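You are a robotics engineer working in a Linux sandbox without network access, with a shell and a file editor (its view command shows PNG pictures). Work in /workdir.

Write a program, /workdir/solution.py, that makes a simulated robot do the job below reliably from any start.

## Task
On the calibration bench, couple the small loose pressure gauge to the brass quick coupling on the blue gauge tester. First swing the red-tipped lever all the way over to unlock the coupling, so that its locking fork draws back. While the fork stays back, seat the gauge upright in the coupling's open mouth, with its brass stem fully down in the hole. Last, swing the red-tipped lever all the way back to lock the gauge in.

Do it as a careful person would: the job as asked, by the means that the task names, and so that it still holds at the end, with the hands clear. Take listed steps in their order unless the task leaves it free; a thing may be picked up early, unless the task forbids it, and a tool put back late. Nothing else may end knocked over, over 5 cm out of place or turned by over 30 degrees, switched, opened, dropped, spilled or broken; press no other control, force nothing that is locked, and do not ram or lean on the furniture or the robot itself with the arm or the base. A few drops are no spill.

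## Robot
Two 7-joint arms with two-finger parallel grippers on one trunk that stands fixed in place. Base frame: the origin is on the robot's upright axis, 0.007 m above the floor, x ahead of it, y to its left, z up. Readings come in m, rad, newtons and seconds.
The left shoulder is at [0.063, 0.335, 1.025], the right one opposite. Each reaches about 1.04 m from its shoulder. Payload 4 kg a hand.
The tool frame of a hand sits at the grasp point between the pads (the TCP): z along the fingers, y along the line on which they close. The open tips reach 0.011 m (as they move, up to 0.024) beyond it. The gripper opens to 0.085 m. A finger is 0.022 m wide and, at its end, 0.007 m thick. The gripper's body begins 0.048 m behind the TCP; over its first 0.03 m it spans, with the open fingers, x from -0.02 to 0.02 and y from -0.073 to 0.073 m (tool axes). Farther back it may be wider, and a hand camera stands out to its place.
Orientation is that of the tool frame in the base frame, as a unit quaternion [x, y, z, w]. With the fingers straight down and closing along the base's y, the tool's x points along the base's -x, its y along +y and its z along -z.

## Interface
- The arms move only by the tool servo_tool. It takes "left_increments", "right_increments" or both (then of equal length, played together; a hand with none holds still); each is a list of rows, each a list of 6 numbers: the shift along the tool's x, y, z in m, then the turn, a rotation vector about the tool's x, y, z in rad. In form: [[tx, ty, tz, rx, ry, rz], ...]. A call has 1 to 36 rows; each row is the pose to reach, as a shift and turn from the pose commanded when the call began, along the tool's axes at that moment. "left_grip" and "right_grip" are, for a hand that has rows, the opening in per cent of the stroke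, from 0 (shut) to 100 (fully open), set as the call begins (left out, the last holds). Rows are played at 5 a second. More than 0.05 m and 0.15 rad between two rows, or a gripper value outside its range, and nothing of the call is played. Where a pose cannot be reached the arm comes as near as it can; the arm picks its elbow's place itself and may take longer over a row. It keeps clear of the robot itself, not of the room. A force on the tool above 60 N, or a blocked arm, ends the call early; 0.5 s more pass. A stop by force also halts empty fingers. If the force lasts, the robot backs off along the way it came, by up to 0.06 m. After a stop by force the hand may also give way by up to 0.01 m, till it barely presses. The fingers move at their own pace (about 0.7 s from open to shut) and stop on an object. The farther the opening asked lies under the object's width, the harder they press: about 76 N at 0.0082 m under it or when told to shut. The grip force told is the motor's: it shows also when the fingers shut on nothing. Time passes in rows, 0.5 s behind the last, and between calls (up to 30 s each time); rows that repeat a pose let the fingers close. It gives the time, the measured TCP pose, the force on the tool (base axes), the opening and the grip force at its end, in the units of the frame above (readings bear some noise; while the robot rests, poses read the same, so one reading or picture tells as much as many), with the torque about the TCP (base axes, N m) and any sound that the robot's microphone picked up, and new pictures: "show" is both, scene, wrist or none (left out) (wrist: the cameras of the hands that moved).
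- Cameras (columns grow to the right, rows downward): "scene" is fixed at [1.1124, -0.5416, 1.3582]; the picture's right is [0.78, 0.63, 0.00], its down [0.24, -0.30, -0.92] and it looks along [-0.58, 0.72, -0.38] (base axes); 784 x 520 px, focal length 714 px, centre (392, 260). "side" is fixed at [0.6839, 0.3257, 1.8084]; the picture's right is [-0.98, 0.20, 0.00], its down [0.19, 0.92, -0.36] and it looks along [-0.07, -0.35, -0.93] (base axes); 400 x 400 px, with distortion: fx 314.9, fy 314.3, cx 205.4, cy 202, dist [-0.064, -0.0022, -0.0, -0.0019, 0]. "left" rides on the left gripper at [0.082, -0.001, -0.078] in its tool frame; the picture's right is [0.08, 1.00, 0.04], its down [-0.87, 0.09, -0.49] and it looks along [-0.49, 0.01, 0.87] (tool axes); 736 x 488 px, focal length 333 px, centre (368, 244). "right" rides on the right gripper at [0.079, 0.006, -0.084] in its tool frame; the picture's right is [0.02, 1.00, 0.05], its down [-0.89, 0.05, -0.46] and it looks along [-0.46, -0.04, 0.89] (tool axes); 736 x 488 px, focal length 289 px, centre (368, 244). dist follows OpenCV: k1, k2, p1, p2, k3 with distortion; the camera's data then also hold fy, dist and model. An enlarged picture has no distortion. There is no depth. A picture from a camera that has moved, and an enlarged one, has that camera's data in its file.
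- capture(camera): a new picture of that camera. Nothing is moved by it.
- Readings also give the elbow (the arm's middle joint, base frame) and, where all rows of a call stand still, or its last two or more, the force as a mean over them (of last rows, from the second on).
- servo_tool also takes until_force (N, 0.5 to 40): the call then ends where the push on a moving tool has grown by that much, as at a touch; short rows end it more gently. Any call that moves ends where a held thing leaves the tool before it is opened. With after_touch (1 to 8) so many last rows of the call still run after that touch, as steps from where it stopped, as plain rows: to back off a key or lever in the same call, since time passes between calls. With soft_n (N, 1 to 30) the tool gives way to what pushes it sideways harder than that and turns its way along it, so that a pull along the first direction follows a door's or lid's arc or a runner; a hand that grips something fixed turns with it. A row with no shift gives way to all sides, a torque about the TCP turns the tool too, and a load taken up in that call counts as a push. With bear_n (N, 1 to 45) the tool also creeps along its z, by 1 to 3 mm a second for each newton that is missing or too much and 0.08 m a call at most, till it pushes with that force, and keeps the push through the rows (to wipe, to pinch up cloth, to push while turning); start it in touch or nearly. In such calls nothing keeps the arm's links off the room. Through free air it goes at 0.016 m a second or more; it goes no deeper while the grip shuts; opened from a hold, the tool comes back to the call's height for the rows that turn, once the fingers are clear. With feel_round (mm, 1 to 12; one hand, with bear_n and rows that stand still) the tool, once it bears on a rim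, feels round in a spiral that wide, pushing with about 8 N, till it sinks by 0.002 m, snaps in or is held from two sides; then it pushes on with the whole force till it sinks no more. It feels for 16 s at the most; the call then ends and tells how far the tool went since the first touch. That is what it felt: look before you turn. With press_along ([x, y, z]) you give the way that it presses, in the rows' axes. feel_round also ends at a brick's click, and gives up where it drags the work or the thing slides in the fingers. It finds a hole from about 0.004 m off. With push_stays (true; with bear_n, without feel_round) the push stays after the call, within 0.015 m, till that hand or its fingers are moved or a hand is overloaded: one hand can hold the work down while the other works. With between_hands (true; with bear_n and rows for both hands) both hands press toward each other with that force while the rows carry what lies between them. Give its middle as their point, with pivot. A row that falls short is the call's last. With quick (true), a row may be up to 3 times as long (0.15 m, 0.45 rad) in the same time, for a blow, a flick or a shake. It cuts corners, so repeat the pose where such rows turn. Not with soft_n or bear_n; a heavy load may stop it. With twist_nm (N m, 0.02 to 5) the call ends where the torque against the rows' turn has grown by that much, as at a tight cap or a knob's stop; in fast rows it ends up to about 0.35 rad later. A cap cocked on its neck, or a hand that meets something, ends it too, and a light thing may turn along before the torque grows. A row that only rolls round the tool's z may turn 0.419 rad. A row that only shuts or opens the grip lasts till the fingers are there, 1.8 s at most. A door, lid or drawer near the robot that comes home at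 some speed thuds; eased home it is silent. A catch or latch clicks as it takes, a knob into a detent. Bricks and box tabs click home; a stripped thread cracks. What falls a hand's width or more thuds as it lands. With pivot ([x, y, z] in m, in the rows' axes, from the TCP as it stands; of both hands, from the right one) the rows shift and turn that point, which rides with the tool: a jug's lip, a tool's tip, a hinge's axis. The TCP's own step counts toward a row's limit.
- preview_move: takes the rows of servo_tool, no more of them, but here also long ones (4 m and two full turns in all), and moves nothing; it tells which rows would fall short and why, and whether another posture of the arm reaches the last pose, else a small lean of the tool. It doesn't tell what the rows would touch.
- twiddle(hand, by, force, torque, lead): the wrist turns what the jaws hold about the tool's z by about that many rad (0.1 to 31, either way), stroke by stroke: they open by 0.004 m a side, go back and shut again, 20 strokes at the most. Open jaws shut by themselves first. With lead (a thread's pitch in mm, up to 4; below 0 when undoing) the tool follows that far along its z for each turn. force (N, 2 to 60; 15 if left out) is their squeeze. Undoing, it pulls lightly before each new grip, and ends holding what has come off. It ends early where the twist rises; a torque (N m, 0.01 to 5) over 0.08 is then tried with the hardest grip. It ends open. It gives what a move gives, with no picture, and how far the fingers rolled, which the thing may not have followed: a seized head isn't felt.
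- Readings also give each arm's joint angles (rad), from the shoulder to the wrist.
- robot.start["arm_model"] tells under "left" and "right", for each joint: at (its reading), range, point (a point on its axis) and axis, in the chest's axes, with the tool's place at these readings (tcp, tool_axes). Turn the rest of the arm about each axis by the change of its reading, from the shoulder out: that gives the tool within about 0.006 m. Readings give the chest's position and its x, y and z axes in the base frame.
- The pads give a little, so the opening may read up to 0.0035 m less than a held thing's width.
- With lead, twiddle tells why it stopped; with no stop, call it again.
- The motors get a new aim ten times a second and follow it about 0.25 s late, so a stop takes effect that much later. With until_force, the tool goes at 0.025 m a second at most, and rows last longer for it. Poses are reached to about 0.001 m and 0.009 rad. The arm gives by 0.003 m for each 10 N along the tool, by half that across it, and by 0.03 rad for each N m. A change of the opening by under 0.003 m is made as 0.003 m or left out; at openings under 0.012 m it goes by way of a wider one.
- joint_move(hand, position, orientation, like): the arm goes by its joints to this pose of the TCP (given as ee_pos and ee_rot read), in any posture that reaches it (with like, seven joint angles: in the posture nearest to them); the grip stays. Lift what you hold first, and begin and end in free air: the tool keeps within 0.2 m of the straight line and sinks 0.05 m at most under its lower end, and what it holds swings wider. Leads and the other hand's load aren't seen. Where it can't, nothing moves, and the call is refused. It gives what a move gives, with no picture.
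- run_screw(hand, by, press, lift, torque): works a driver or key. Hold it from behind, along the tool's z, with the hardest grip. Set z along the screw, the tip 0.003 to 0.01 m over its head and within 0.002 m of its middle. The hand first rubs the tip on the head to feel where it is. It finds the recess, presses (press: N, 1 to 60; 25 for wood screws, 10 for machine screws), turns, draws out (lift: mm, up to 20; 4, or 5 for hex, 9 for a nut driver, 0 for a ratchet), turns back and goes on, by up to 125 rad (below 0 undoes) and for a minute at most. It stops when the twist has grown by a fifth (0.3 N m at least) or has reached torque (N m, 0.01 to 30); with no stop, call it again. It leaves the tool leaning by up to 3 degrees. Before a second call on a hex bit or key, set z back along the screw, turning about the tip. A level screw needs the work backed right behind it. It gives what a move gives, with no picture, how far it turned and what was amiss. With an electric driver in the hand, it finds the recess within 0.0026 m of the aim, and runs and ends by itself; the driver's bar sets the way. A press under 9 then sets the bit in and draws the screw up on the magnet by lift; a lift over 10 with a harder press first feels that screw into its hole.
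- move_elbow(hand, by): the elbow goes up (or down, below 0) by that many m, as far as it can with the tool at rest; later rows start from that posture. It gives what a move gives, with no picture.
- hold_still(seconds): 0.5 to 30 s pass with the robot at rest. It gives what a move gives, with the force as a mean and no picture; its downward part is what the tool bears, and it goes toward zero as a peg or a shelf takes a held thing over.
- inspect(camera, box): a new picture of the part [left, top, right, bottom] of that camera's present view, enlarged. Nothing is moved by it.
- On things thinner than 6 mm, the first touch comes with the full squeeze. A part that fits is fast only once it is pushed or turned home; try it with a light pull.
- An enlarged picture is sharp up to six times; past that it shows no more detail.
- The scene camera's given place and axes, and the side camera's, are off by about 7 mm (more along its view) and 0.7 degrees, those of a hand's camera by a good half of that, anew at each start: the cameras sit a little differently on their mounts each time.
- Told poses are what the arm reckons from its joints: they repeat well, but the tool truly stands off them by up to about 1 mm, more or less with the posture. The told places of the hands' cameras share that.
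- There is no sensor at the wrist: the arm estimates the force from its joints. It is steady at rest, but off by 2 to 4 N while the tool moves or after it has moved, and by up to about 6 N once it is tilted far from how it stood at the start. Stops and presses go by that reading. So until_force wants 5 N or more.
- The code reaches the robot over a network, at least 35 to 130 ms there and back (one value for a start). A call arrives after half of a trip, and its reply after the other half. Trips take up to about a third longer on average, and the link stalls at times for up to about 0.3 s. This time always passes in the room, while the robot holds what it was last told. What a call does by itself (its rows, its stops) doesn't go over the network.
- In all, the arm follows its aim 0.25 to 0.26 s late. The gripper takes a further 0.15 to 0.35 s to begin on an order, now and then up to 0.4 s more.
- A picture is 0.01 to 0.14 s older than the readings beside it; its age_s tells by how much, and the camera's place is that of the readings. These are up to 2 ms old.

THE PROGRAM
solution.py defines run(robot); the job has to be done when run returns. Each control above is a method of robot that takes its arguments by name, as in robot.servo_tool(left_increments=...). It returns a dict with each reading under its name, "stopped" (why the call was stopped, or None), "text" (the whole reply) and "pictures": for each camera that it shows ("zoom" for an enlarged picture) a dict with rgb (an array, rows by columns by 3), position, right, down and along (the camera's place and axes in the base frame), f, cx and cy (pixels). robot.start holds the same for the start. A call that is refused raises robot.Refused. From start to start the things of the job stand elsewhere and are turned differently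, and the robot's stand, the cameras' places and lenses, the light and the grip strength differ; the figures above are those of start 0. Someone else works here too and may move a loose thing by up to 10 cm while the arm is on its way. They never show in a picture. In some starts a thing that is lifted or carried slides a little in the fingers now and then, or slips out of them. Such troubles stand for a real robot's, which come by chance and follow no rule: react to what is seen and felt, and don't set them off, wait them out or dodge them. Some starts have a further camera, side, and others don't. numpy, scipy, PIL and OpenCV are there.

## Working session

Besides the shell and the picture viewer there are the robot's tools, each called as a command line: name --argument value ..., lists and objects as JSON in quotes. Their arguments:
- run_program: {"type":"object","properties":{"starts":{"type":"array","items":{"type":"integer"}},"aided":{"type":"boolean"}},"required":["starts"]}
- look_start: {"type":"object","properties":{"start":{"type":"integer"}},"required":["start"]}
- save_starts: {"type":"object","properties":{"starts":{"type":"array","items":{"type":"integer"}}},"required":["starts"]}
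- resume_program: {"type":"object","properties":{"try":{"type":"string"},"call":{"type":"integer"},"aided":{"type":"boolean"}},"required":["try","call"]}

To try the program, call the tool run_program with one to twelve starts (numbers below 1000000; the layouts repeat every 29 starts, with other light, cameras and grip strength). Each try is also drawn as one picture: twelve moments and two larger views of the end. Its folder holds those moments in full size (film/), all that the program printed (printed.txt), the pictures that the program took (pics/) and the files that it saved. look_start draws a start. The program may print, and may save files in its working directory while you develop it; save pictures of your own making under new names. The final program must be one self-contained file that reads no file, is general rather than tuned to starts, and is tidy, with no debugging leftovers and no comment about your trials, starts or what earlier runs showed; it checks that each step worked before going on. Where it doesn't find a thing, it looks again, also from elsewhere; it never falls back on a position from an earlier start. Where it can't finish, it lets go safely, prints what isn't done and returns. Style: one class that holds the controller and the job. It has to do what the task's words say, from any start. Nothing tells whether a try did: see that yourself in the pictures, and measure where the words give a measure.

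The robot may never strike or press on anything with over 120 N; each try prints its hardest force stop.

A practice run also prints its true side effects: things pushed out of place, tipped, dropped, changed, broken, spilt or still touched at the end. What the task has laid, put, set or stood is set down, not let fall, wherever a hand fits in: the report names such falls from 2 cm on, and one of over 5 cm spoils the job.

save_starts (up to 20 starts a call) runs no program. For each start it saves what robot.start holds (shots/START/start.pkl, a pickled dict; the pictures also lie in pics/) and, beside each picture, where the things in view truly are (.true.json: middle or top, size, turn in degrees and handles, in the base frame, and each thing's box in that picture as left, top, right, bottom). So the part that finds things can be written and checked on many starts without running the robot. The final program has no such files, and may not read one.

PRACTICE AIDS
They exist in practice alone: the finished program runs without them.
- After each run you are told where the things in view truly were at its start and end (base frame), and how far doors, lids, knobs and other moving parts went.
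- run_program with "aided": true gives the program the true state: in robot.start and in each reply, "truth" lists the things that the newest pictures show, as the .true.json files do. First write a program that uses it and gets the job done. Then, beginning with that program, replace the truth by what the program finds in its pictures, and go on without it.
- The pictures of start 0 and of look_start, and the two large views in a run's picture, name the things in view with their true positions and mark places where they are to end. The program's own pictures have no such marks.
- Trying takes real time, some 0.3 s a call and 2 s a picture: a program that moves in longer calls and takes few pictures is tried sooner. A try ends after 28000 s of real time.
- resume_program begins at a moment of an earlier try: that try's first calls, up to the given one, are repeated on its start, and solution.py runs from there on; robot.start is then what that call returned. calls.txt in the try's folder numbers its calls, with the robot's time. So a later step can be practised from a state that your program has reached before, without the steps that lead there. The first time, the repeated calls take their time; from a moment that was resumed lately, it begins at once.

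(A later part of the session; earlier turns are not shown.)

View /workdir/v/m.png

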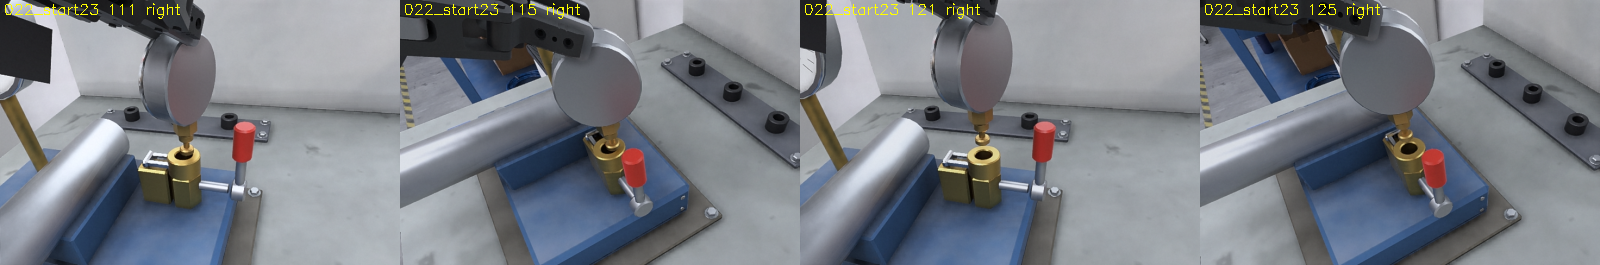

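```bash
cd /workdir; ls; wc -l src/*.py dev/*.py; cat src/50_job.py | head -420
```

```text
build.py
dev
pics
runs
shots
solution.py
src
start0
tools
v
  155 src/10_geometry.py
  121 src/15_models.py
  180 src/20_vision.py
  226 src/30_finders.py
   81 src/40_planning.py
  739 src/50_job.py
   53 dev/base.py
   64 dev/dbg.py
   16 dev/e1.py
   53 dev/e2.py
   34 dev/e3.py
   40 dev/e4.py
   42 dev/e5.py
   32 dev/e6.py
   13 dev/e7.py
   18 dev/e8.py
 1867 total


# ---------------------------------------------------------------- the controller and the job

HANDS = ("left", "right")
OTHER = {"left": "right", "right": "left"}
SIDE = {"left": 1, "right": -1}
STAND_OFF = 0.06  # how far from a grip the last, straight stretch begins
HOVER = 0.014  # how far over the coupling's mouth the stem is lined up
LEVER_SLACK = 4.5 * DEG  # how far from a stop the lever may seem in a picture
REGRIP_COST = 9
SETBACKS = 8  # how often a step that went wrong is begun anew


class GaugeJob:
    """Unlocks the tester's coupling, seats the loose gauge in it and locks it again."""

    def __init__(self, robot):
        self.robot = robot
        self.readings = dict(robot.start)
        chest = pose(robot.start["chest position"], np.transpose(robot.start["chest axes"]))
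        self.shoulder = {hand: apply(chest, robot.start["arm_model"][hand]["point"][1]) for hand in HANDS}
        self.lens = {hand: robot.start["pictures"][hand] for hand in HANDS}
        self.mount = {hand: inverse(self.tool(hand)) @ camera_pose(self.lens[hand]) for hand in HANDS}
        self.correction = {hand: np.eye(4) for hand in HANDS}
        self.tester = None  # the tester's frame
        self.lever = LOCKED  # the lever's angle from upright
        self.gauge = None  # the gauge's frame while it rests at a known place
        self.last_seen = None  # where the gauge was last known to be
        self.held = None  # while a hand holds the gauge: that hand, its grip and the gauge's frame in it
        self.clutter = None  # points on the other things on the bench
        self.gauge_grips, self.lever_grips = gauge_grips(), lever_grips()
        self.seat_plans = {}
        self.failures = {hand: [] for hand in HANDS}  # tool poses at which a move or a grip has failed

    # ------------------------------------------------------------ the job

    def run(self):
        steps = [("finding the tester and the gauge", self.look_around),
                 ("unlocking the coupling", lambda: self.swing_lever(UNLOCKED)),
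                 ("seating the gauge", self.seat_gauge),
                 ("locking the gauge in", self.lock_gauge)]
        setbacks = []
        while steps and len(setbacks) < SETBACKS:
            try:
                note("STEP", steps[0][0])  #DBG
                steps[0][1]()
                steps.pop(0)
            except (RuntimeError, self.robot.Refused) as trouble:
                note("SETBACK", trouble)  #DBG
                setbacks.append(trouble)
                self.clear_hands()
        if steps:
            print(f"Not done: {', '.join(name for name, _ in steps)} ({setbacks[-1]}).")
        if not self.clear_hands():
            print("Not done: drawing the hands back.")

    def look_around(self):
        for hand in HANDS:
            self.swing_arm(hand, 0.0)
        for hand in HANDS:
            self.calibrate(hand)
        self.find_tester()
        self.find_gauge()
        self.inspect_coupling(self.nearest_hand(self.tester[:3, 3]))

    def lock_gauge(self):
        if self.gauge is None:
            self.find_gauge()
        if not self.is_in_seat(self.gauge):
            self.seat_gauge()
        if not self.confirm_seated(self.swing_lever(LOCKED)):
            raise RuntimeError("the gauge is no longer seated")

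    def clear_hands(self):
        """Set down what is held and draw both hands back; tells whether that worked."""
        busy = list(HANDS) if self.tester is not None else []
        for hand in busy * 3:
            with suppress(RuntimeError, self.robot.Refused):
                if hand in busy:
                    if self.holds(hand):
                        self.set_gauge_aside()
                    self.rest(hand)
                    busy.remove(hand)
        return not busy

    # ------------------------------------------------------------ the lever

    def swing_lever(self, goal):
        """Swing the lever to its stop at `goal`, stroke by stroke; returns the views that show it there."""
        for _ in range(12):
            hand, grip, end = self.plan_stroke(goal)
            if not self.stroke(hand, grip, end, end == goal) or end == goal:
                views = self.inspect_coupling(hand)
                if abs(self.lever - goal) < LEVER_SLACK:
                    return views
        raise RuntimeError("the lever does not reach its stop")

    def plan_stroke(self, goal):
        """The hand, grip and end angle for the next stroke, in which the hand turns with the lever."""
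        way = goal - self.lever
        parts = [angle * DEG for angle in (55, 40, 28, 20, 13, 7) if angle * DEG < abs(way) - 5 * DEG]
        ends = [goal] + [self.lever + np.sign(way) * part for part in parts]
        levers = np.array([[lever_frame(self.tester, angle) for angle in np.linspace(self.lever, end, 4)]
                           for end in ends])
        tools = levers[None] @ np.array([grip.tool for grip in self.lever_grips])[:, None, None]
        bounds = np.array([self.strain(hand, tools).max(-1) for hand in HANDS])
        bounds += np.array([[grip.cost] for grip in self.lever_grips]) + [0, *(1.5 + 1 / part for part in parts)]
        bounds[0] += 1  # the left hand has to reach across the pump

        def examine(index):
            h, g, e = np.unravel_index(index, bounds.shape)
            hand, grip, arc = HANDS[h], self.lever_grips[g], tools[g, e]
            balls = hand_balls(grip.opening)
            cost = tightness(self.clearance(None, balls, arc, "lever").min())
            if cost < np.inf:
                cost = max(cost, *(self.way_out(hand, balls, tool, "lever")[1] for tool in arc[[0, -1]]))
            return (hand, grip, ends[e]), cost

        plan, cost = cheapest(bounds.ravel(), examine, 0.2)
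        if plan is None:
            raise RuntimeError("no grip on the lever is free")
        note("stroke", plan[0], self.lever / DEG, plan[2] / DEG, "cost", cost, describe(lever_frame(self.tester, self.lever) @ plan[1].tool))  #DBG
        return plan

    def stroke(self, hand, grip, end, to_stop):
        """Grip the lever, turn it to `end` or on to its stop, and let go; tells whether it followed."""
        lever = lever_frame(self.tester, self.lever)
        if not self.take_hold(hand, grip, lever, LEVER, "lever"):
            return False
        first, first_angle = self.tool(hand), self.lever
        tip = apply(inverse(first) @ lever, Z * TIP_RADIUS)

        def tool_at(angle):
            return lever_frame(self.tester, angle) @ inverse(lever) @ first

        def felt_angle():
            x, _, z = apply(inverse(self.tester) @ self.tool(hand), tip) - PIVOT
            return np.arctan2(-x, z)

        aim, stalls = end, 0
        stopped = self.move(hand, [tool_at(angle) for angle in np.linspace(first_angle, end, 18)], settle=0)
        self.lever = felt_angle()
        note_lever(self, hand, aim)  #DBG
        while to_stop and not stopped and stalls < 2 and abs(aim - end) < 30 * DEG:
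            last, aim = aim, aim + np.sign(end - LOCKED / 2) * 2 * DEG
            stopped = self.move(hand, [tool_at(aim)], start=tool_at(last), settle=0)
            stalls = stalls + 1 if abs(felt_angle() - self.lever) < 0.7 * DEG else 0
            self.lever = felt_angle()
            note_lever(self, hand, aim)  #DBG
        self.let_go(hand, grip, "lever")
        return abs(self.lever - end) < 10 * DEG

    # ------------------------------------------------------------ the gauge

    def seat_gauge(self):
        """Bring the gauge into the open coupling; if it was moved or sits badly in the hand, take it anew."""
        for _ in range(8):
            if self.lever > UNLOCKED + LEVER_SLACK:
                self.swing_lever(UNLOCKED)
            if self.gauge is None:
                self.find_gauge()
                if self.is_in_seat(self.gauge):
                    return
            (hand, grip, seat), cost = self.plan_pick(self.gauge)
            note("pick", hand, grip and grip.width, grip and grip.cost, "cost", cost, grip and describe(self.gauge @ grip.tool), "seat", seat is not None and describe(seat @ grip.tool))  #DBG
            if cost == np.inf:
                self.gauge = None
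                raise RuntimeError("no grip on the gauge is free")
            if self.pick_gauge(hand, grip) and seat is not None and self.insert_gauge(seat):
                return
            if self.held:
                self.set_gauge_aside()
                if seat is not None:
                    self.inspect_coupling(hand)
        raise RuntimeError("the gauge does not go into the coupling")

    def seats(self):
        """The frames of the seated gauge, turned every way."""
        return self.tester @ [pose(Z * (SEAT + STEM_END), turn(Z * yaw)) for yaw in np.arange(0, 360, 10) * DEG]

    def plan_seat(self, hand, grip):
        """The turn of the seated gauge that suits this grip, and its cost."""
        if (hand, id(grip)) not in self.seat_plans:
            seats, balls = self.seats(), hand_balls(grip.opening)
            self.seat_plans[hand, id(grip)] = cheapest(
                self.strain(hand, seats @ grip.tool),
                lambda index: (seats[index], self.way_out(hand, balls, seats[index] @ grip.tool, "gauge")[1]), 0.1)
        return self.seat_plans[hand, id(grip)]

    def plan_pick(self, gauge):
        """The hand, grip and seat for the gauge, and their cost; no seat if it is better regripped first."""
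        tools = gauge @ [grip.tool for grip in self.gauge_grips]
        bounds = np.array([self.strain(hand, tools) for hand in HANDS])
        bounds += [grip.cost for grip in self.gauge_grips]
        bounds[1] += 0.7  # the pump leaves the left hand little room to watch the right one

        def examine(index):
            h, g = np.unravel_index(index, bounds.shape)
            hand, grip = HANDS[h], self.gauge_grips[g]
            seat, cost = None, self.way_out(hand, hand_balls(grip.opening), tools[g], "gauge")[1]
            if cost < np.inf:
                seat, seat_cost = self.plan_seat(hand, grip)
                seat, cost = (seat, cost + seat_cost) if seat_cost < REGRIP_COST else (None, cost + REGRIP_COST)
            return (hand, grip, seat), cost

        plan, cost = cheapest(bounds.ravel(), examine, 0.1)
        return plan or (None, None, None), cost

    def pick_gauge(self, hand, grip):
        """Take the gauge and lift it a little; tells whether the hand then holds it."""
        taken = self.take_hold(hand, grip, self.gauge, CASE, "gauge")
        self.gauge = None
        if taken:
            self.held = SimpleNamespace(hand=hand, grip=grip, gauge=inverse(grip.tool))
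            lifted, _ = self.way_out(hand, self.balls_of(hand), self.tool(hand), "gauge", skip=0.01)
            self.move(hand, [lifted], step=0.01)
        return taken

    def insert_gauge(self, seat):
        """Line the held gauge up over the coupling, push it down and let go; tells whether it is seated."""
        hand, grip = self.held.hand, self.held.grip
        rise = Z * (MOUTH - SEAT + HOVER)
        seated = seat @ inverse(self.held.gauge)
        if not self.travel(hand, shifted(seated, rise + Z * 0.015)):
            return False
        for _ in range(6):
            self.move(hand, [shifted(seated, rise)], step=0.005, angle=0.04)
            seen = self.see_held_gauge()
            if seen is None:
                continue
            seat = pose(self.seats()[0, :3, 3], upright(seen)[:3, :3])
            seated = seat @ inverse(self.held.gauge)
            off, lean = gap_between(seen, shifted(seat, rise))
            if off > 0.005 or lean > 5 * DEG:
                continue
            if self.press_home(hand, seated) and self.glimpse(OTHER[hand], seat, CASE) is not None:
                self.let_go(hand, grip, "gauge")
                self.gauge = seat
                self.rest(OTHER[hand])
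                return self.confirm_seated(self.inspect_coupling(hand))
        self.move(hand, [shifted(seated, rise + Z * 0.015)], step=0.005, angle=0.04)
        self.shun(hand, seated)
        return False

    def press_home(self, hand, seated):
        """Push the stem into the mouth, trying all round if it meets the rim; tells whether the hand got down."""
        for aside in [0 * X, *(level(sixths * np.pi / 3) * 0.0017 for sixths in (0, 3, 1, 4, 2, 5))]:
            self.move(hand, [shifted(seated, aside + Z * (MOUTH - SEAT + 0.005))], step=0.004, angle=0.03)
            self.move(hand, [shifted(seated, aside - Z * 0.01)], step=0.0015, until_force=8, settle=0)
            note("pressed", (self.tool(hand) - seated)[:3, 3] * 1000, self.readings[f"{hand}_ft_force"], TRUTH.get("pressure gauge", {}).get("centre"))  #DBG
            if self.tool(hand)[2, 3] - seated[2, 3] < 0.003:
                return True
        return False

    def see_held_gauge(self):
        """The frame of the gauge over the coupling as the other hand sees it, if it does."""
        hand = self.held.hand
        views = self.inspect_coupling(OTHER[hand])
        tool = self.tool(hand)
        case = tool @ self.held.gauge
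        pivots = [tool[:3, 1]] + [case[:3, 1]] * (self.held.grip.width > CASE_DEPTH)
        slips = np.vstack([SHIFT, *(np.r_[0, 0, 0, axis] for axis in pivots)])
        edges_of = visible_edges(CASE, 0.002, self.tester_solids())
        for slides in ([0], [-0.02, 0, 0.02]):
            seen, share = best_of([fit_pose(views, edges_of, shifted(case, tool[:3, :3] @ slide), slips,
                                            (0.005, 0.003, 0.002, 0.001, 0.0005))
                                   for slide in grid_of(slides, 0, slides)])
            seen, stem = fit_stem(views, seen, self.tester_solids(), slips)
            note_gauge("held", self, seen, share, self.tool(hand) @ self.held.gauge, stem)  #DBG
            if share > 0.33 and stem > 0.19:
                self.held.gauge = inverse(tool) @ seen
                return seen
        self.shun(OTHER[hand], self.tool(OTHER[hand]))
        return None

    def confirm_seated(self, views):
        """Whether the views show the gauge in its seat; if not, its place counts as unknown."""
        case, share = fit_case(views, self.gauge, self.tester_solids())
        note_gauge("seated", self, upright(case), share, self.gauge)  #DBG
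        if share < 0.25 or not self.is_in_seat(case):
            self.gauge = None
        return self.gauge is not None

    def is_in_seat(self, case):
        """Whether the case stands as low and as straight over the coupling as only a seated gauge can."""
        x, y, z = case[:3, 3] - self.seats()[0, :3, 3]
        return np.hypot(x, y) < 0.008 and abs(z) < 0.003

    def set_gauge_aside(self):
        """Put the held gauge down on the free bench beside the tester, turned for a good next grip."""
        hand, grip = self.held.hand, self.held.grip
        spots = apply(self.tester, grid_of(np.arange(-0.17, 0.05, 0.03), np.arange(-0.3, -0.11, 0.02), 0))
        room = self.room_distance(None, spots + Z * 0.09)
        rests = [pose(Z * STEM_END)] + [pose(Z * CASE_DEPTH / 2, turn(X * side * np.pi / 2)) for side in (1, -1)]
        places = np.array([pose(spot, turn(Z * yaw)) @ rest for spot in spots[room > 0.9 * room.max()]
                           for yaw in np.arange(0, 360, 20) * DEG for rest in rests])
        tools = places @ inverse(self.held.gauge)
        bounds = self.strain(hand, tools) + self.least_pick_costs(places, rests)

        def examine(index):
            cost = self.way_out(hand, hand_balls(grip.opening), shifted(tools[index], Z * 0.002), "gauge")[1]
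            return index, cost

        index, cost = cheapest(bounds, examine, 0.2)
        if index is not None: note("aside", cost, apply(inverse(self.tester), places[index][:3, 3]) * 1000, describe(tools[index]))  #DBG
        if index is None or not self.travel(hand, shifted(tools[index], Z * 0.03)):
            raise RuntimeError("there is no free place for the gauge")
        self.move(hand, [shifted(tools[index], -Z * 0.006)], step=0.003, until_force=6)
        self.let_go(hand, grip, "gauge")
        self.gauge = places[index]
        self.rest(hand)
        self.gauge = None

    def least_pick_costs(self, places, rests):
        """For gauges that rest in turn as `rests` do, the least cost of a grip from there into the coupling."""
        grips = np.array([grip.tool for grip in self.gauge_grips])
        costs = np.full(len(places), np.inf)
        for hand in HANDS:
            seating = self.strain(hand, self.seats()[:, None] @ grips).min(0)
            seating += [grip.cost if grip.tool[2, 2] < 0.05 else np.inf for grip in self.gauge_grips]
            for first, rest in enumerate(rests):
                balls = [move_balls(rest @ grip.tool, hand_balls(grip.opening)) for grip in self.gauge_grips]
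                cost = seating + tightness(np.array([(each[:, 2] - each[:, 3]).min() for each in balls]))
                best, these = np.argsort(cost)[:40], slice(first, None, len(rests))
                cost = self.strain(hand, places[these, None] @ grips[best]) + cost[best]
                costs[these] = np.minimum(costs[these], cost.min(1))
        return np.minimum(costs, 30)

    # ------------------------------------------------------------ looking

    def picture(self, hand, target=None, span=0.0):
        """A view from a hand's camera; with a target, enlarged to be `span` m high there."""
        if target is None:
            picture = self.robot.capture(camera=hand)["pictures"][hand]
        else:
            lens = self.lens[hand]
            size = np.array(lens["rgb"].shape[1::-1])
            local = apply(inverse(self.tool(hand) @ self.mount[hand] @ self.correction[hand]), target)
            half = size / 2 * np.clip(span * lens["f"] / local[2] / size[1], 1 / 6, 0.95)
            middle = np.clip(local[:2] / local[2] * lens["f"] + (lens["cx"], lens["cy"]), half, size - half)
            corners = [int(edge) for edge in (*middle - half, *middle + half)]
            picture = self.robot.inspect(camera=hand, box=corners)["pictures"]["zoom"]
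        note_picture(self, hand, picture)  #DBG
        return make_view(picture, self.correction[hand], np.vstack([self.hand_in_room(h) for h in HANDS]))

    def glimpse(self, hand, frame, solids):
        """How far a thing lies beside its supposed place, seen from where the hand is; None if it is not there."""
        middle = apply(frame, np.mean([solid.frame[:3, 3] for solid in solids], axis=0))
        view = self.picture(hand, middle, 0.14)
        across = np.linalg.svd([middle - view.eye])[2][1:] @ SHIFT
        edges_of = visible_edges(solids, 0.0015, self.tester_solids())
        seen, share = fit_pose([view], edges_of, frame, across, (0.002, 0.001, 0.0005))
        note("last look", len(solids), share, self.tool(hand)[:3, :3].T @ (seen - frame)[:3, 3] * 1000)  #DBG
        return (seen - frame)[:3, 3] if share > 0.25 and gap_between(seen, frame)[0] < 0.007 else None

    def calibrate(self, hand):
        """Find how the hand's camera sits on its bracket, from where it sees the fingers."""
        for outward in (0, 15, 30):
            if outward:
                self.swing_arm(hand, SIDE[hand] * outward * DEG)
            tool = self.tool(hand)
            views = [self.picture(hand, apply(tool, (0.005, 0.05 * side, -0.02)), 0.058) for side in (1, -1)]
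            for view in views:
                view.free_depth[:] = 9
            correction, share = camera_correction(views, tool)
            note("calib", hand, share, correction[:3, 3] * 1000, rotvec_of(correction) / DEG)  #DBG
            if share > 0.55:
                self.correction[hand] = correction
                return
        raise RuntimeError(f"the {hand} camera does not see its fingers")

    def find_tester(self):
        for azimuth in (None, 40, -40, 15):
            for hand in HANDS[::int(np.sign(azimuth))] if azimuth else ():
                self.swing_arm(hand, azimuth * DEG)
            tester, share = search_tester([self.picture(hand) for hand in HANDS])
            note_tester("tester", tester, share)  #DBG
            if share > 0.3:
                self.tester = tester
                return
        raise RuntimeError("the tester is not in sight")

    def find_gauge(self):
        """Search the bench for the gauge, first where it last was, and map what else stands there."""
        bench = self.tester[2, 3]
        middles = list(apply(self.tester, [(-0.09, -0.18, 0), (-0.08, -0.34, 0), (-0.08, 0, 0), (0.08, -0.15, 0),
                                           (-0.1, 0.2, 0)]))
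        if self.last_seen is not None:
            middles.insert(0, np.array([*self.last_seen[:2], bench]))
        for middle in middles:
            hand = self.nearest_hand(middle)
            self.make_room_for(hand)
            views = [self.picture(hand) for _ in self.vantages(hand, [middle + Z * 0.05], 5, 58, 0.4, 14, 0)]
            places = middle + grid_of(np.arange(-0.27, 0.27, 0.006), np.arange(-0.36, 0.33, 0.006), 0)
            points = np.vstack([clutter_points(views, bench), probe_points(views, places)])
            for case in self.likely_cases(views, places):
                self.gauge = upright(case)
                self.map_clutter(points, middle)
                self.gauge = self.inspect_gauge(hand, case)
                self.map_clutter(points, middle)
                if self.gauge is not None:
                    self.last_seen = self.gauge[:3, 3]
                    return
        raise RuntimeError("the gauge is not in sight")

    def likely_cases(self, views, places):
        """Frames where the views may show the gauge's case: first resting at one of the places, then anyhow."""
        solids, bench = self.tester_solids(), self.tester[2, 3]
        for centres, normals in (resting_cases(places), cases_by_brass(views, bench, solids)):
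            free = (distance_to(solids, centres) > 0.005) & (centres[:, 2] > bench + 0.005)
            case, share = best_of([fit_case(views, case, solids, (0.003, 0.002, 0.0012))
                                   for case in likeliest_cases(views, centres[free], normals[free])])
            note_gauge("rough", self, case, share)  #DBG
            if share > 0.2:
                yield case

    def inspect_gauge(self, hand, case):
        """Look closely at what seems to be the gauge's case; returns the gauge's frame if it is."""
        targets = case[:3, 3] + grid_of((-0.015, 0.015), (-0.015, 0.015), (0.002, 0.02))
```

```bash
cd /workdir; sed -n 421,900p src/50_job.py
```

```text
        solids, views = self.tester_solids(), []
        for _ in self.vantages(hand, targets, 4, 45, 0.25, 50):
            views.append(self.picture(hand, case[:3, 3], 0.17))
            if len(views) > 1:
                case, _ = fit_case(views, case, solids)
                agreeing = aligned(views, visible_edges(CASE, 0.003, solids), case)
                case, share = fit_case(agreeing, case, solids, (0.001, 0.0005))
                gauge, stem = fit_stem(agreeing, case, solids)
                note_gauge("fine", self, gauge, share, stem=stem)  #DBG
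                if share < 0.18:
                    break
                standing = abs(case[2, 3] - self.tester[2, 3] - STEM_END) < 0.007 and abs(case[2, 1]) < 0.1
                if standing and (stem > 0.2 or share > 0.3):
                    return upright(case)
                if stem > 0.2:
                    return gauge
        return None

    def map_clutter(self, points, middle):
        """Keep the points that belong to neither tester nor gauge, as columns standing on the bench."""
        bench = self.tester[2, 3]
        points = points[distance_to(self.tester_solids(), points) > 0.012]
        if self.gauge is not None:
            points = points[distance_to(placed(self.gauge, CASE + STEM), points) > 0.008]
        points = points[np.argsort(-points[:, 2])]
        tops = points[np.unique(np.rint(points[:, :2] / 0.003), axis=0, return_index=True)[1]]
        columns = np.vstack([tops - Z * drop for drop in np.arange(0, 0.32, 0.008)])
        columns = columns[columns[:, 2] > bench]
        if self.clutter is not None:
            older = self.clutter.data
            columns = np.vstack([columns, older[np.linalg.norm(older[:, :2] - middle[:2], axis=1) > 0.2]])
        self.clutter = cKDTree(np.unique(columns, axis=0))

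    def inspect_coupling(self, hand):
        """Look at the coupling from two sides for its exact place and, unless a hand hides it, the lever's angle."""
        targets = apply(self.tester, [(0, 0, MOUTH + 0.002), (0, 0, MOUTH + 0.02), (0, -0.03, 0.1),
                                      PIVOT + Z * 0.03, PIVOT - X * 0.05 + Z * 0.02])
        middle = apply(self.tester, (-0.01, -0.02, 0.16))
        edges_of = visible_edges(COUPLING, 0.0015, placed(self.tester, FIXED_PARTS))
        for _ in range(3):
            views = [self.picture(hand, middle, 0.22) for _ in self.vantages(hand, targets, 2, 35, 0.27, 50)]
            tester, share = fit_pose(views, edges_of, self.tester, SHIFT, (0.003, 0.002, 0.001))
            tester, _ = fit_pose(views, mouth_edges, tester, SHIFT, (0.001, 0.0006))
            views = aligned(views, mouth_edges, tester)
            lever, redness = (self.lever, 1) if self.held else search_lever(views, tester)
            note_tester("coupling", tester, share, lever, redness)  #DBG
            if share > 0.2 and redness > 0.3:
                self.tester, self.lever = tester, lever
                return views
            self.shun(hand, self.tool(hand))
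        raise RuntimeError("the coupling is not in sight")

    def vantages(self, hand, targets, count, elevation, distance, apart, clear=6):
        """Bring the camera to `count` places with a clear view of the targets, `apart` degrees apart."""
        targets = np.array(targets)
        middle = targets.mean(0)
        ahead = heading(middle - self.shoulder[hand])
        aside, rise, far = grid_of(np.arange(-96, 97, 12) * DEG, np.arange(14, 81, 11) * DEG,
                                   distance * np.array([0.85, 1, 1.25, 1.6, 2.1])).T
        ways = np.array([level(ahead + a) * np.cos(r) - Z * np.sin(r) for a, r in zip(aside, rise)])
        eyes = middle - ways * far[:, None]
        axes = [tool_axes(ahead + 0.7 * a, 102 * DEG - r) for a, r in zip(aside, rise)]
        tools = np.array([pose(eye - turned @ self.mount[hand][:3, 3], turned) for eye, turned in zip(eyes, axes)])
        bounds = ((rise / DEG - elevation) / 25) ** 2 + 1.5 * np.abs(np.log(far / distance)) + 0.1 * aside ** 2

        def examine(index):
            cost = tightness(self.clearance(hand, self.balls_of(hand), tools[[index]])[0] - 0.02, 0.03)
            if cost < np.inf:
                lines = targets + unit(eyes[index] - targets) * np.arange(0.02, far[index], 0.008)[:, None, None]
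                other = self.hand_in_room(OTHER[hand])
                gap, nearest = cKDTree(other[:, :3]).query(lines)
                gap = np.minimum(gap - other[nearest, 3], self.room_distance(None, lines, "gauge", "lever"))
                cost += clear * np.clip(1 - gap.min(0) / 0.012, 0, 1).mean()
            return index, cost

        for _ in range(count + 5):
            index, cost = cheapest(bounds + 0.5 * self.strain(hand, tools), examine)
            if index is None:
                break
            note("vantage", hand, (ahead + aside[index]) / DEG, rise[index] / DEG, far[index], "cost", bounds[index], cost)  #DBG
            bounds[index] = np.inf
            if self.travel(hand, tools[index]):
                yield
                bounds += 6 * np.maximum(1 - np.arccos(np.clip(ways @ ways[index], -1, 1)) / (apart * DEG), 0)
                count -= 1
                if not count:
                    return
        raise RuntimeError("the camera finds no place to look from")

    # ------------------------------------------------------------ what is in the way

    def tester_solids(self):
        return placed(self.tester, FIXED_PARTS + COUPLING + VENT_VALVE)

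    def hand_in_room(self, hand):
        return move_balls(self.tool(hand), hand_balls(round(self.readings[f"{hand}_opening"], 3)))

    def balls_of(self, hand):
        """The hand and what it holds, as balls in the tool frame."""
        balls = hand_balls(round(self.readings[f"{hand}_opening"], 3))
        return np.vstack([balls, move_balls(self.held.gauge, GAUGE_BALLS)]) if self.holds(hand) else balls

    def strain(self, hand, tools):
        """How awkward tool poses are for an arm, the more so near those at which it has failed."""
        cost = arm_strain(self.shoulder[hand], tools)
        for failed in self.failures[hand]:
            cost = cost + np.maximum(4 - 6 * np.linalg.norm((tools - failed) * (1, 1, 1, 8), axis=(-2, -1)), 0)
        return cost

    def shun(self, hand, tool):
        note("SHUN", hand, describe(tool))  #DBG
        self.failures[hand].append(tool)
        self.seat_plans.clear()

    def room_distance(self, hand, points, *but):
        """Distance of points from all that is known, `but` the things named; with a hand, from the other arm too."""
        solids = self.tester_solids()
        if "lever" not in but:
            solids += placed(lever_frame(self.tester, self.lever), LEVER)
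        if "gauge" not in but and self.gauge is not None:
            solids += placed(self.gauge, [CASE[1], rod((0, 0, -68), (0, 0, 0), 9)])
        if hand:
            other = OTHER[hand]
            elbow = np.array(self.readings[f"{other}_elbow"]) * 1000
            solids += placed(self.tool(other), HAND_WITH_MARGIN)
            solids += [rod(elbow, joint * 1000, 80)
                       for joint in (self.shoulder[other], apply(self.tool(other), -Z * WRIST))]
        if self.clutter is None:
            solids += placed(self.tester, UNSEEN_CLUTTER) if hand else []
            nearest = np.inf
        else:
            nearest = self.clutter.query(points, distance_upper_bound=0.09)[0]
        return np.minimum(np.minimum(nearest, points[..., 2] - self.tester[2, 3]), distance_to(solids, points))

    def clearance(self, hand, balls, tools, *but):
        """For each tool pose, the least gap between the room and these balls; with a hand, its forearm too."""
        tools = np.asarray(tools)
        centres, radii = balls[:, :3] @ tools[:, :3, :3].transpose(0, 2, 1) + tools[:, None, :3, 3], balls[:, 3]
        if hand:
            wrists = tools[:, :3, 3] - tools[:, :3, 2] * WRIST - self.shoulder[hand]
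            forearms = self.shoulder[hand] + np.linspace(wrists, raised_elbow(wrists), 8, axis=1)
            centres, radii = np.hstack([centres, forearms]), np.r_[radii, [0.055] * 8]
        return (self.room_distance(hand, centres, *but) - radii).min(1)

    def way_out(self, hand, balls, tool, thing, skip=0.0):
        """The end of the freest straight way from a grip on `thing` along the pads, and its cost."""
        if not skip and tightness(self.clearance(None, balls, [tool], thing)[0]) == np.inf:
            return tool @ pose(-Z * STAND_OFF), np.inf
        back, up = -tool[:3, 2], Z if skip else unit(Z - tool[:3, 1] * tool[2, 1])
        ways = [back, unit(back + up)] + [up] * bool(skip or up @ back > 0)
        paths = [[shifted(tool, way * far) for far in np.linspace(skip, STAND_OFF, 7)] for way in ways[::-1 if skip else 1]]
        costs = [tightness(self.clearance(None, balls, path, thing)) for path in paths]
        costs = [cost.max() + 0.1 * cost.mean() + 9 * (self.strain(hand, path[-1]) == np.inf)
                 for cost, path in zip(costs, paths)]
        return paths[np.argmin(costs)][-1], min(costs)

    def route(self, hand, goal):
        """Poses on a free way to the goal, over whatever stands between; None if there is no such way."""
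        start, shoulder, balls = self.tool(hand), self.shoulder[hand], self.balls_of(hand)
        easy = tool_axes(heading(start[:3, 3] + goal[:3, 3] - 2 * shoulder), 55 * DEG)
        spins = np.linspace(*(rotvec_of(easy.T @ end[:3, :3]) for end in (start, goal)), 4)
        slack = max(0.0, 0.003 - self.clearance(hand, balls, [start, goal]).min())
        lifts = [(0, 0)] + [(max(rise, 0) + over, max(-rise, 0) + over)
                            for rise in [goal[2, 3] - start[2, 3]] for over in (0, 0.04, 0.08, 0.14, 0.22, 0.3)]

        def examine(index):
            places = np.linspace(*(end[:3, 3] + Z * lift for end, lift in zip((start, goal), lifts[index])), 4)
            corners = [pose(place, easy @ turn(spin)) for place, spin in zip(places, spins)]
            path = [within_reach(shoulder, tool) for tool in steps_along(start, [*corners, goal], 0.014, 0.05)]
            room = self.clearance(hand, balls, path)
            kept = (room < 0.03) | (np.arange(len(path))[::-1] % 2 == 0)  # longer steps where there is room
            return list(np.array(path)[kept]), 0.05 * tightness(room + slack, 0.035).sum()

        return cheapest([2 * sum(lift) for lift in lifts], examine)[0]

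    # ------------------------------------------------------------ moving

    def tool(self, hand):
        return pose(self.readings[f"{hand}_ee_pos"], Rotation.from_quat(self.readings[f"{hand}_ee_rot"]).as_matrix())

    def nearest_hand(self, place):
        return min(HANDS, key=lambda hand: np.linalg.norm(place - self.shoulder[hand]))

    def holds(self, hand):
        return self.held is not None and self.held.hand == hand

    def take_in(self, reply):
        """Keep a reply's readings and notice if the gauge has left the fingers; returns why it stopped."""
        self.readings.update(reply)
        if self.held:
            hand = self.held.hand
            self.last_seen = self.tool(hand)[:3, 3]
            if self.readings[f"{hand}_finger_force"] < 3 or "left the tool" in (reply["stopped"] or ""):
                note("LOST", reply["stopped"], self.readings[f"{hand}_opening"], TRUTH.get("pressure gauge"))  #DBG
                self.let_go(hand, self.held.grip, "gauge")
                raise RuntimeError("the gauge slipped out of the fingers")
        return reply["stopped"]

    @staticmethod
    def rows(start, poses):
        return [[*map(float, step[:3, 3]), *map(float, rotvec_of(step))] for step in inverse(start) @ poses]

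    def move(self, hand, goals, step=0.035, angle=0.11, start=None, settle=1, **options):
        """Go straight through the goals; returns why the robot stopped early, if it did."""
        start = self.tool(hand) if start is None else start
        poses = steps_along(start, goals, step, angle) + [goals[-1]] * settle
        while poses:
            part, poses = poses[:27], poses[27:]
            stopped = self.take_in(self.robot.servo_tool(**{f"{hand}_increments": self.rows(start, part)}, **options))
            if stopped:
                note("STOP", stopped[:70], self.readings[f"{hand}_ft_force"])  #DBG
                return stopped
            start = part[-1]
        return None

    def glide(self, hand, path):
        """Go along a way piece by piece, keeping the elbow up; returns why the robot stopped early, if it did."""
        start = self.tool(hand)
        for piece in np.array_split(path, len(path) // 8 + 1):
            if stopped := self.move(hand, piece, start=start):
                return stopped
            start, shoulder = piece[-1], self.shoulder[hand]
            sag = (shoulder + raised_elbow(apply(start, -Z * WRIST) - shoulder) - self.readings[f"{hand}_elbow"])[2]
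            if sag > 0.05:
                self.take_in(self.robot.move_elbow(hand=hand, by=float(min(sag, 0.3))))
                note("  elbow", hand, sag, self.readings[f"{hand}_joint angles"], self.readings[f"{hand}_elbow"][2] * 100, gap_between(self.tool(hand), start)[0] * 1000)  #DBG
        return None

    def set_opening(self, hand, opening):
        self.move(hand, [self.tool(hand)], settle=3, **{f"{hand}_grip": min(100.0, 100 * opening / 0.085)})

    def is_wound_up(self, hand):
        """Whether the arm has drifted far from its plain posture with the elbow up."""
        joints = np.abs(self.readings[f"{hand}_joint angles"])
        return joints[2] > 0.9 or joints[4] > 2.0

    def follow(self, hand, path):
        """Go along a way through free air if the arm can; tells whether the hand got to its end."""
        if path is None:
            note("NO WAY", hand)  #DBG
            return False
        rows = self.rows(self.tool(hand), path[::-(len(path) // 30 + 1)][::-1])
        verdict = self.robot.preview_move(**{f"{hand}_increments": rows})["text"]
        if "short" in verdict:
            note("SHORT", verdict, self.readings[f"{hand}_joint angles"])  #DBG
            return False
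        self.glide(hand, path)
        note_arm(self, hand, path[-1])  #DBG
        off, askew = gap_between(self.tool(hand), path[-1])
        return off < 0.01 and askew < 4 * DEG

    def travel(self, hand, goal):
        """Go to a pose in free air, by way of the resting pose if need be; tells whether the hand got there."""
        if self.follow(hand, self.route(hand, goal)):
            return True
        self.rest(hand, unwind=True)
        if self.follow(hand, self.route(hand, goal)):
            return True
        self.shun(hand, goal)
        return False

    def rest_pose(self, hand, azimuth):
        return pose(self.shoulder[hand] + level(azimuth) * 0.47 + Z * 0.3, tool_axes(azimuth, 50 * DEG))

    def swing_arm(self, hand, azimuth):
        """Go by the joints to the high resting pose, elbow up, that points this way."""
        goal = self.rest_pose(hand, azimuth)
        self.take_in(self.robot.joint_move(
            hand=hand, position=goal[:3, 3].tolist(), orientation=Rotation.from_matrix(goal[:3, :3]).as_quat().tolist(),
            like=[float(-SIDE[hand] * azimuth), -0.17, 0, 1.47, 0, 0.97, 0]))
        note_arm(self, hand, goal)  #DBG

    def rest(self, hand, unwind=False):
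        """Bring the hand up and out of the other's way."""
        azimuth = 0.5 * heading(self.tester[:3, 3]) + SIDE[hand] * 12 * DEG
        goal = self.rest_pose(hand, azimuth)
        if gap_between(self.tool(hand), goal)[0] > 0.02:
            path = self.route(hand, goal)
            if path is None or self.glide(hand, path):
                raise RuntimeError(f"the {hand} hand has no free way back")
        if unwind or self.is_wound_up(hand):
            self.swing_arm(hand, azimuth)

    def make_room_for(self, hand):
        self.rest(OTHER[hand])
        if self.is_wound_up(hand):
            self.rest(hand)

    def take_hold(self, hand, grip, frame, solids, thing):
        """Go near a thing, see that it is still there, go in and grip it; tells whether the hand holds it."""
        tool = frame @ grip.tool
        self.make_room_for(hand)
        self.set_opening(hand, grip.opening)
        if not self.travel(hand, self.way_out(hand, hand_balls(grip.opening), tool, thing)[0]):
            return False
        shift = self.glimpse(hand, frame, solids)
        if shift is None:
            return False
        tool = tool @ pose(Y * (shift @ tool[:3, 1]))
        if not self.move(hand, [tool], step=0.005, until_force=12):
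            self.set_opening(hand, grip.closed)
            note("hold", self.readings[f"{hand}_opening"], self.readings[f"{hand}_finger_force"], self.readings[f"{hand}_ft_force"], (self.tool(hand) - tool)[:3, 3] * 1000)  #DBG
            if abs(self.readings[f"{hand}_opening"] - grip.width) < 0.003:
                return True
        self.shun(hand, tool)
        self.let_go(hand, grip, thing)
        return False

    def let_go(self, hand, grip, thing):
        if self.holds(hand):
            self.held = None
        self.set_opening(hand, grip.opening)
        self.move(hand, [self.way_out(hand, hand_balls(grip.opening), self.tool(hand), thing)[0]], step=0.008)


def run(robot):
    robot = watched(robot)  #DBG
    GaugeJob(robot).run()
    save_log()  #DBG
```

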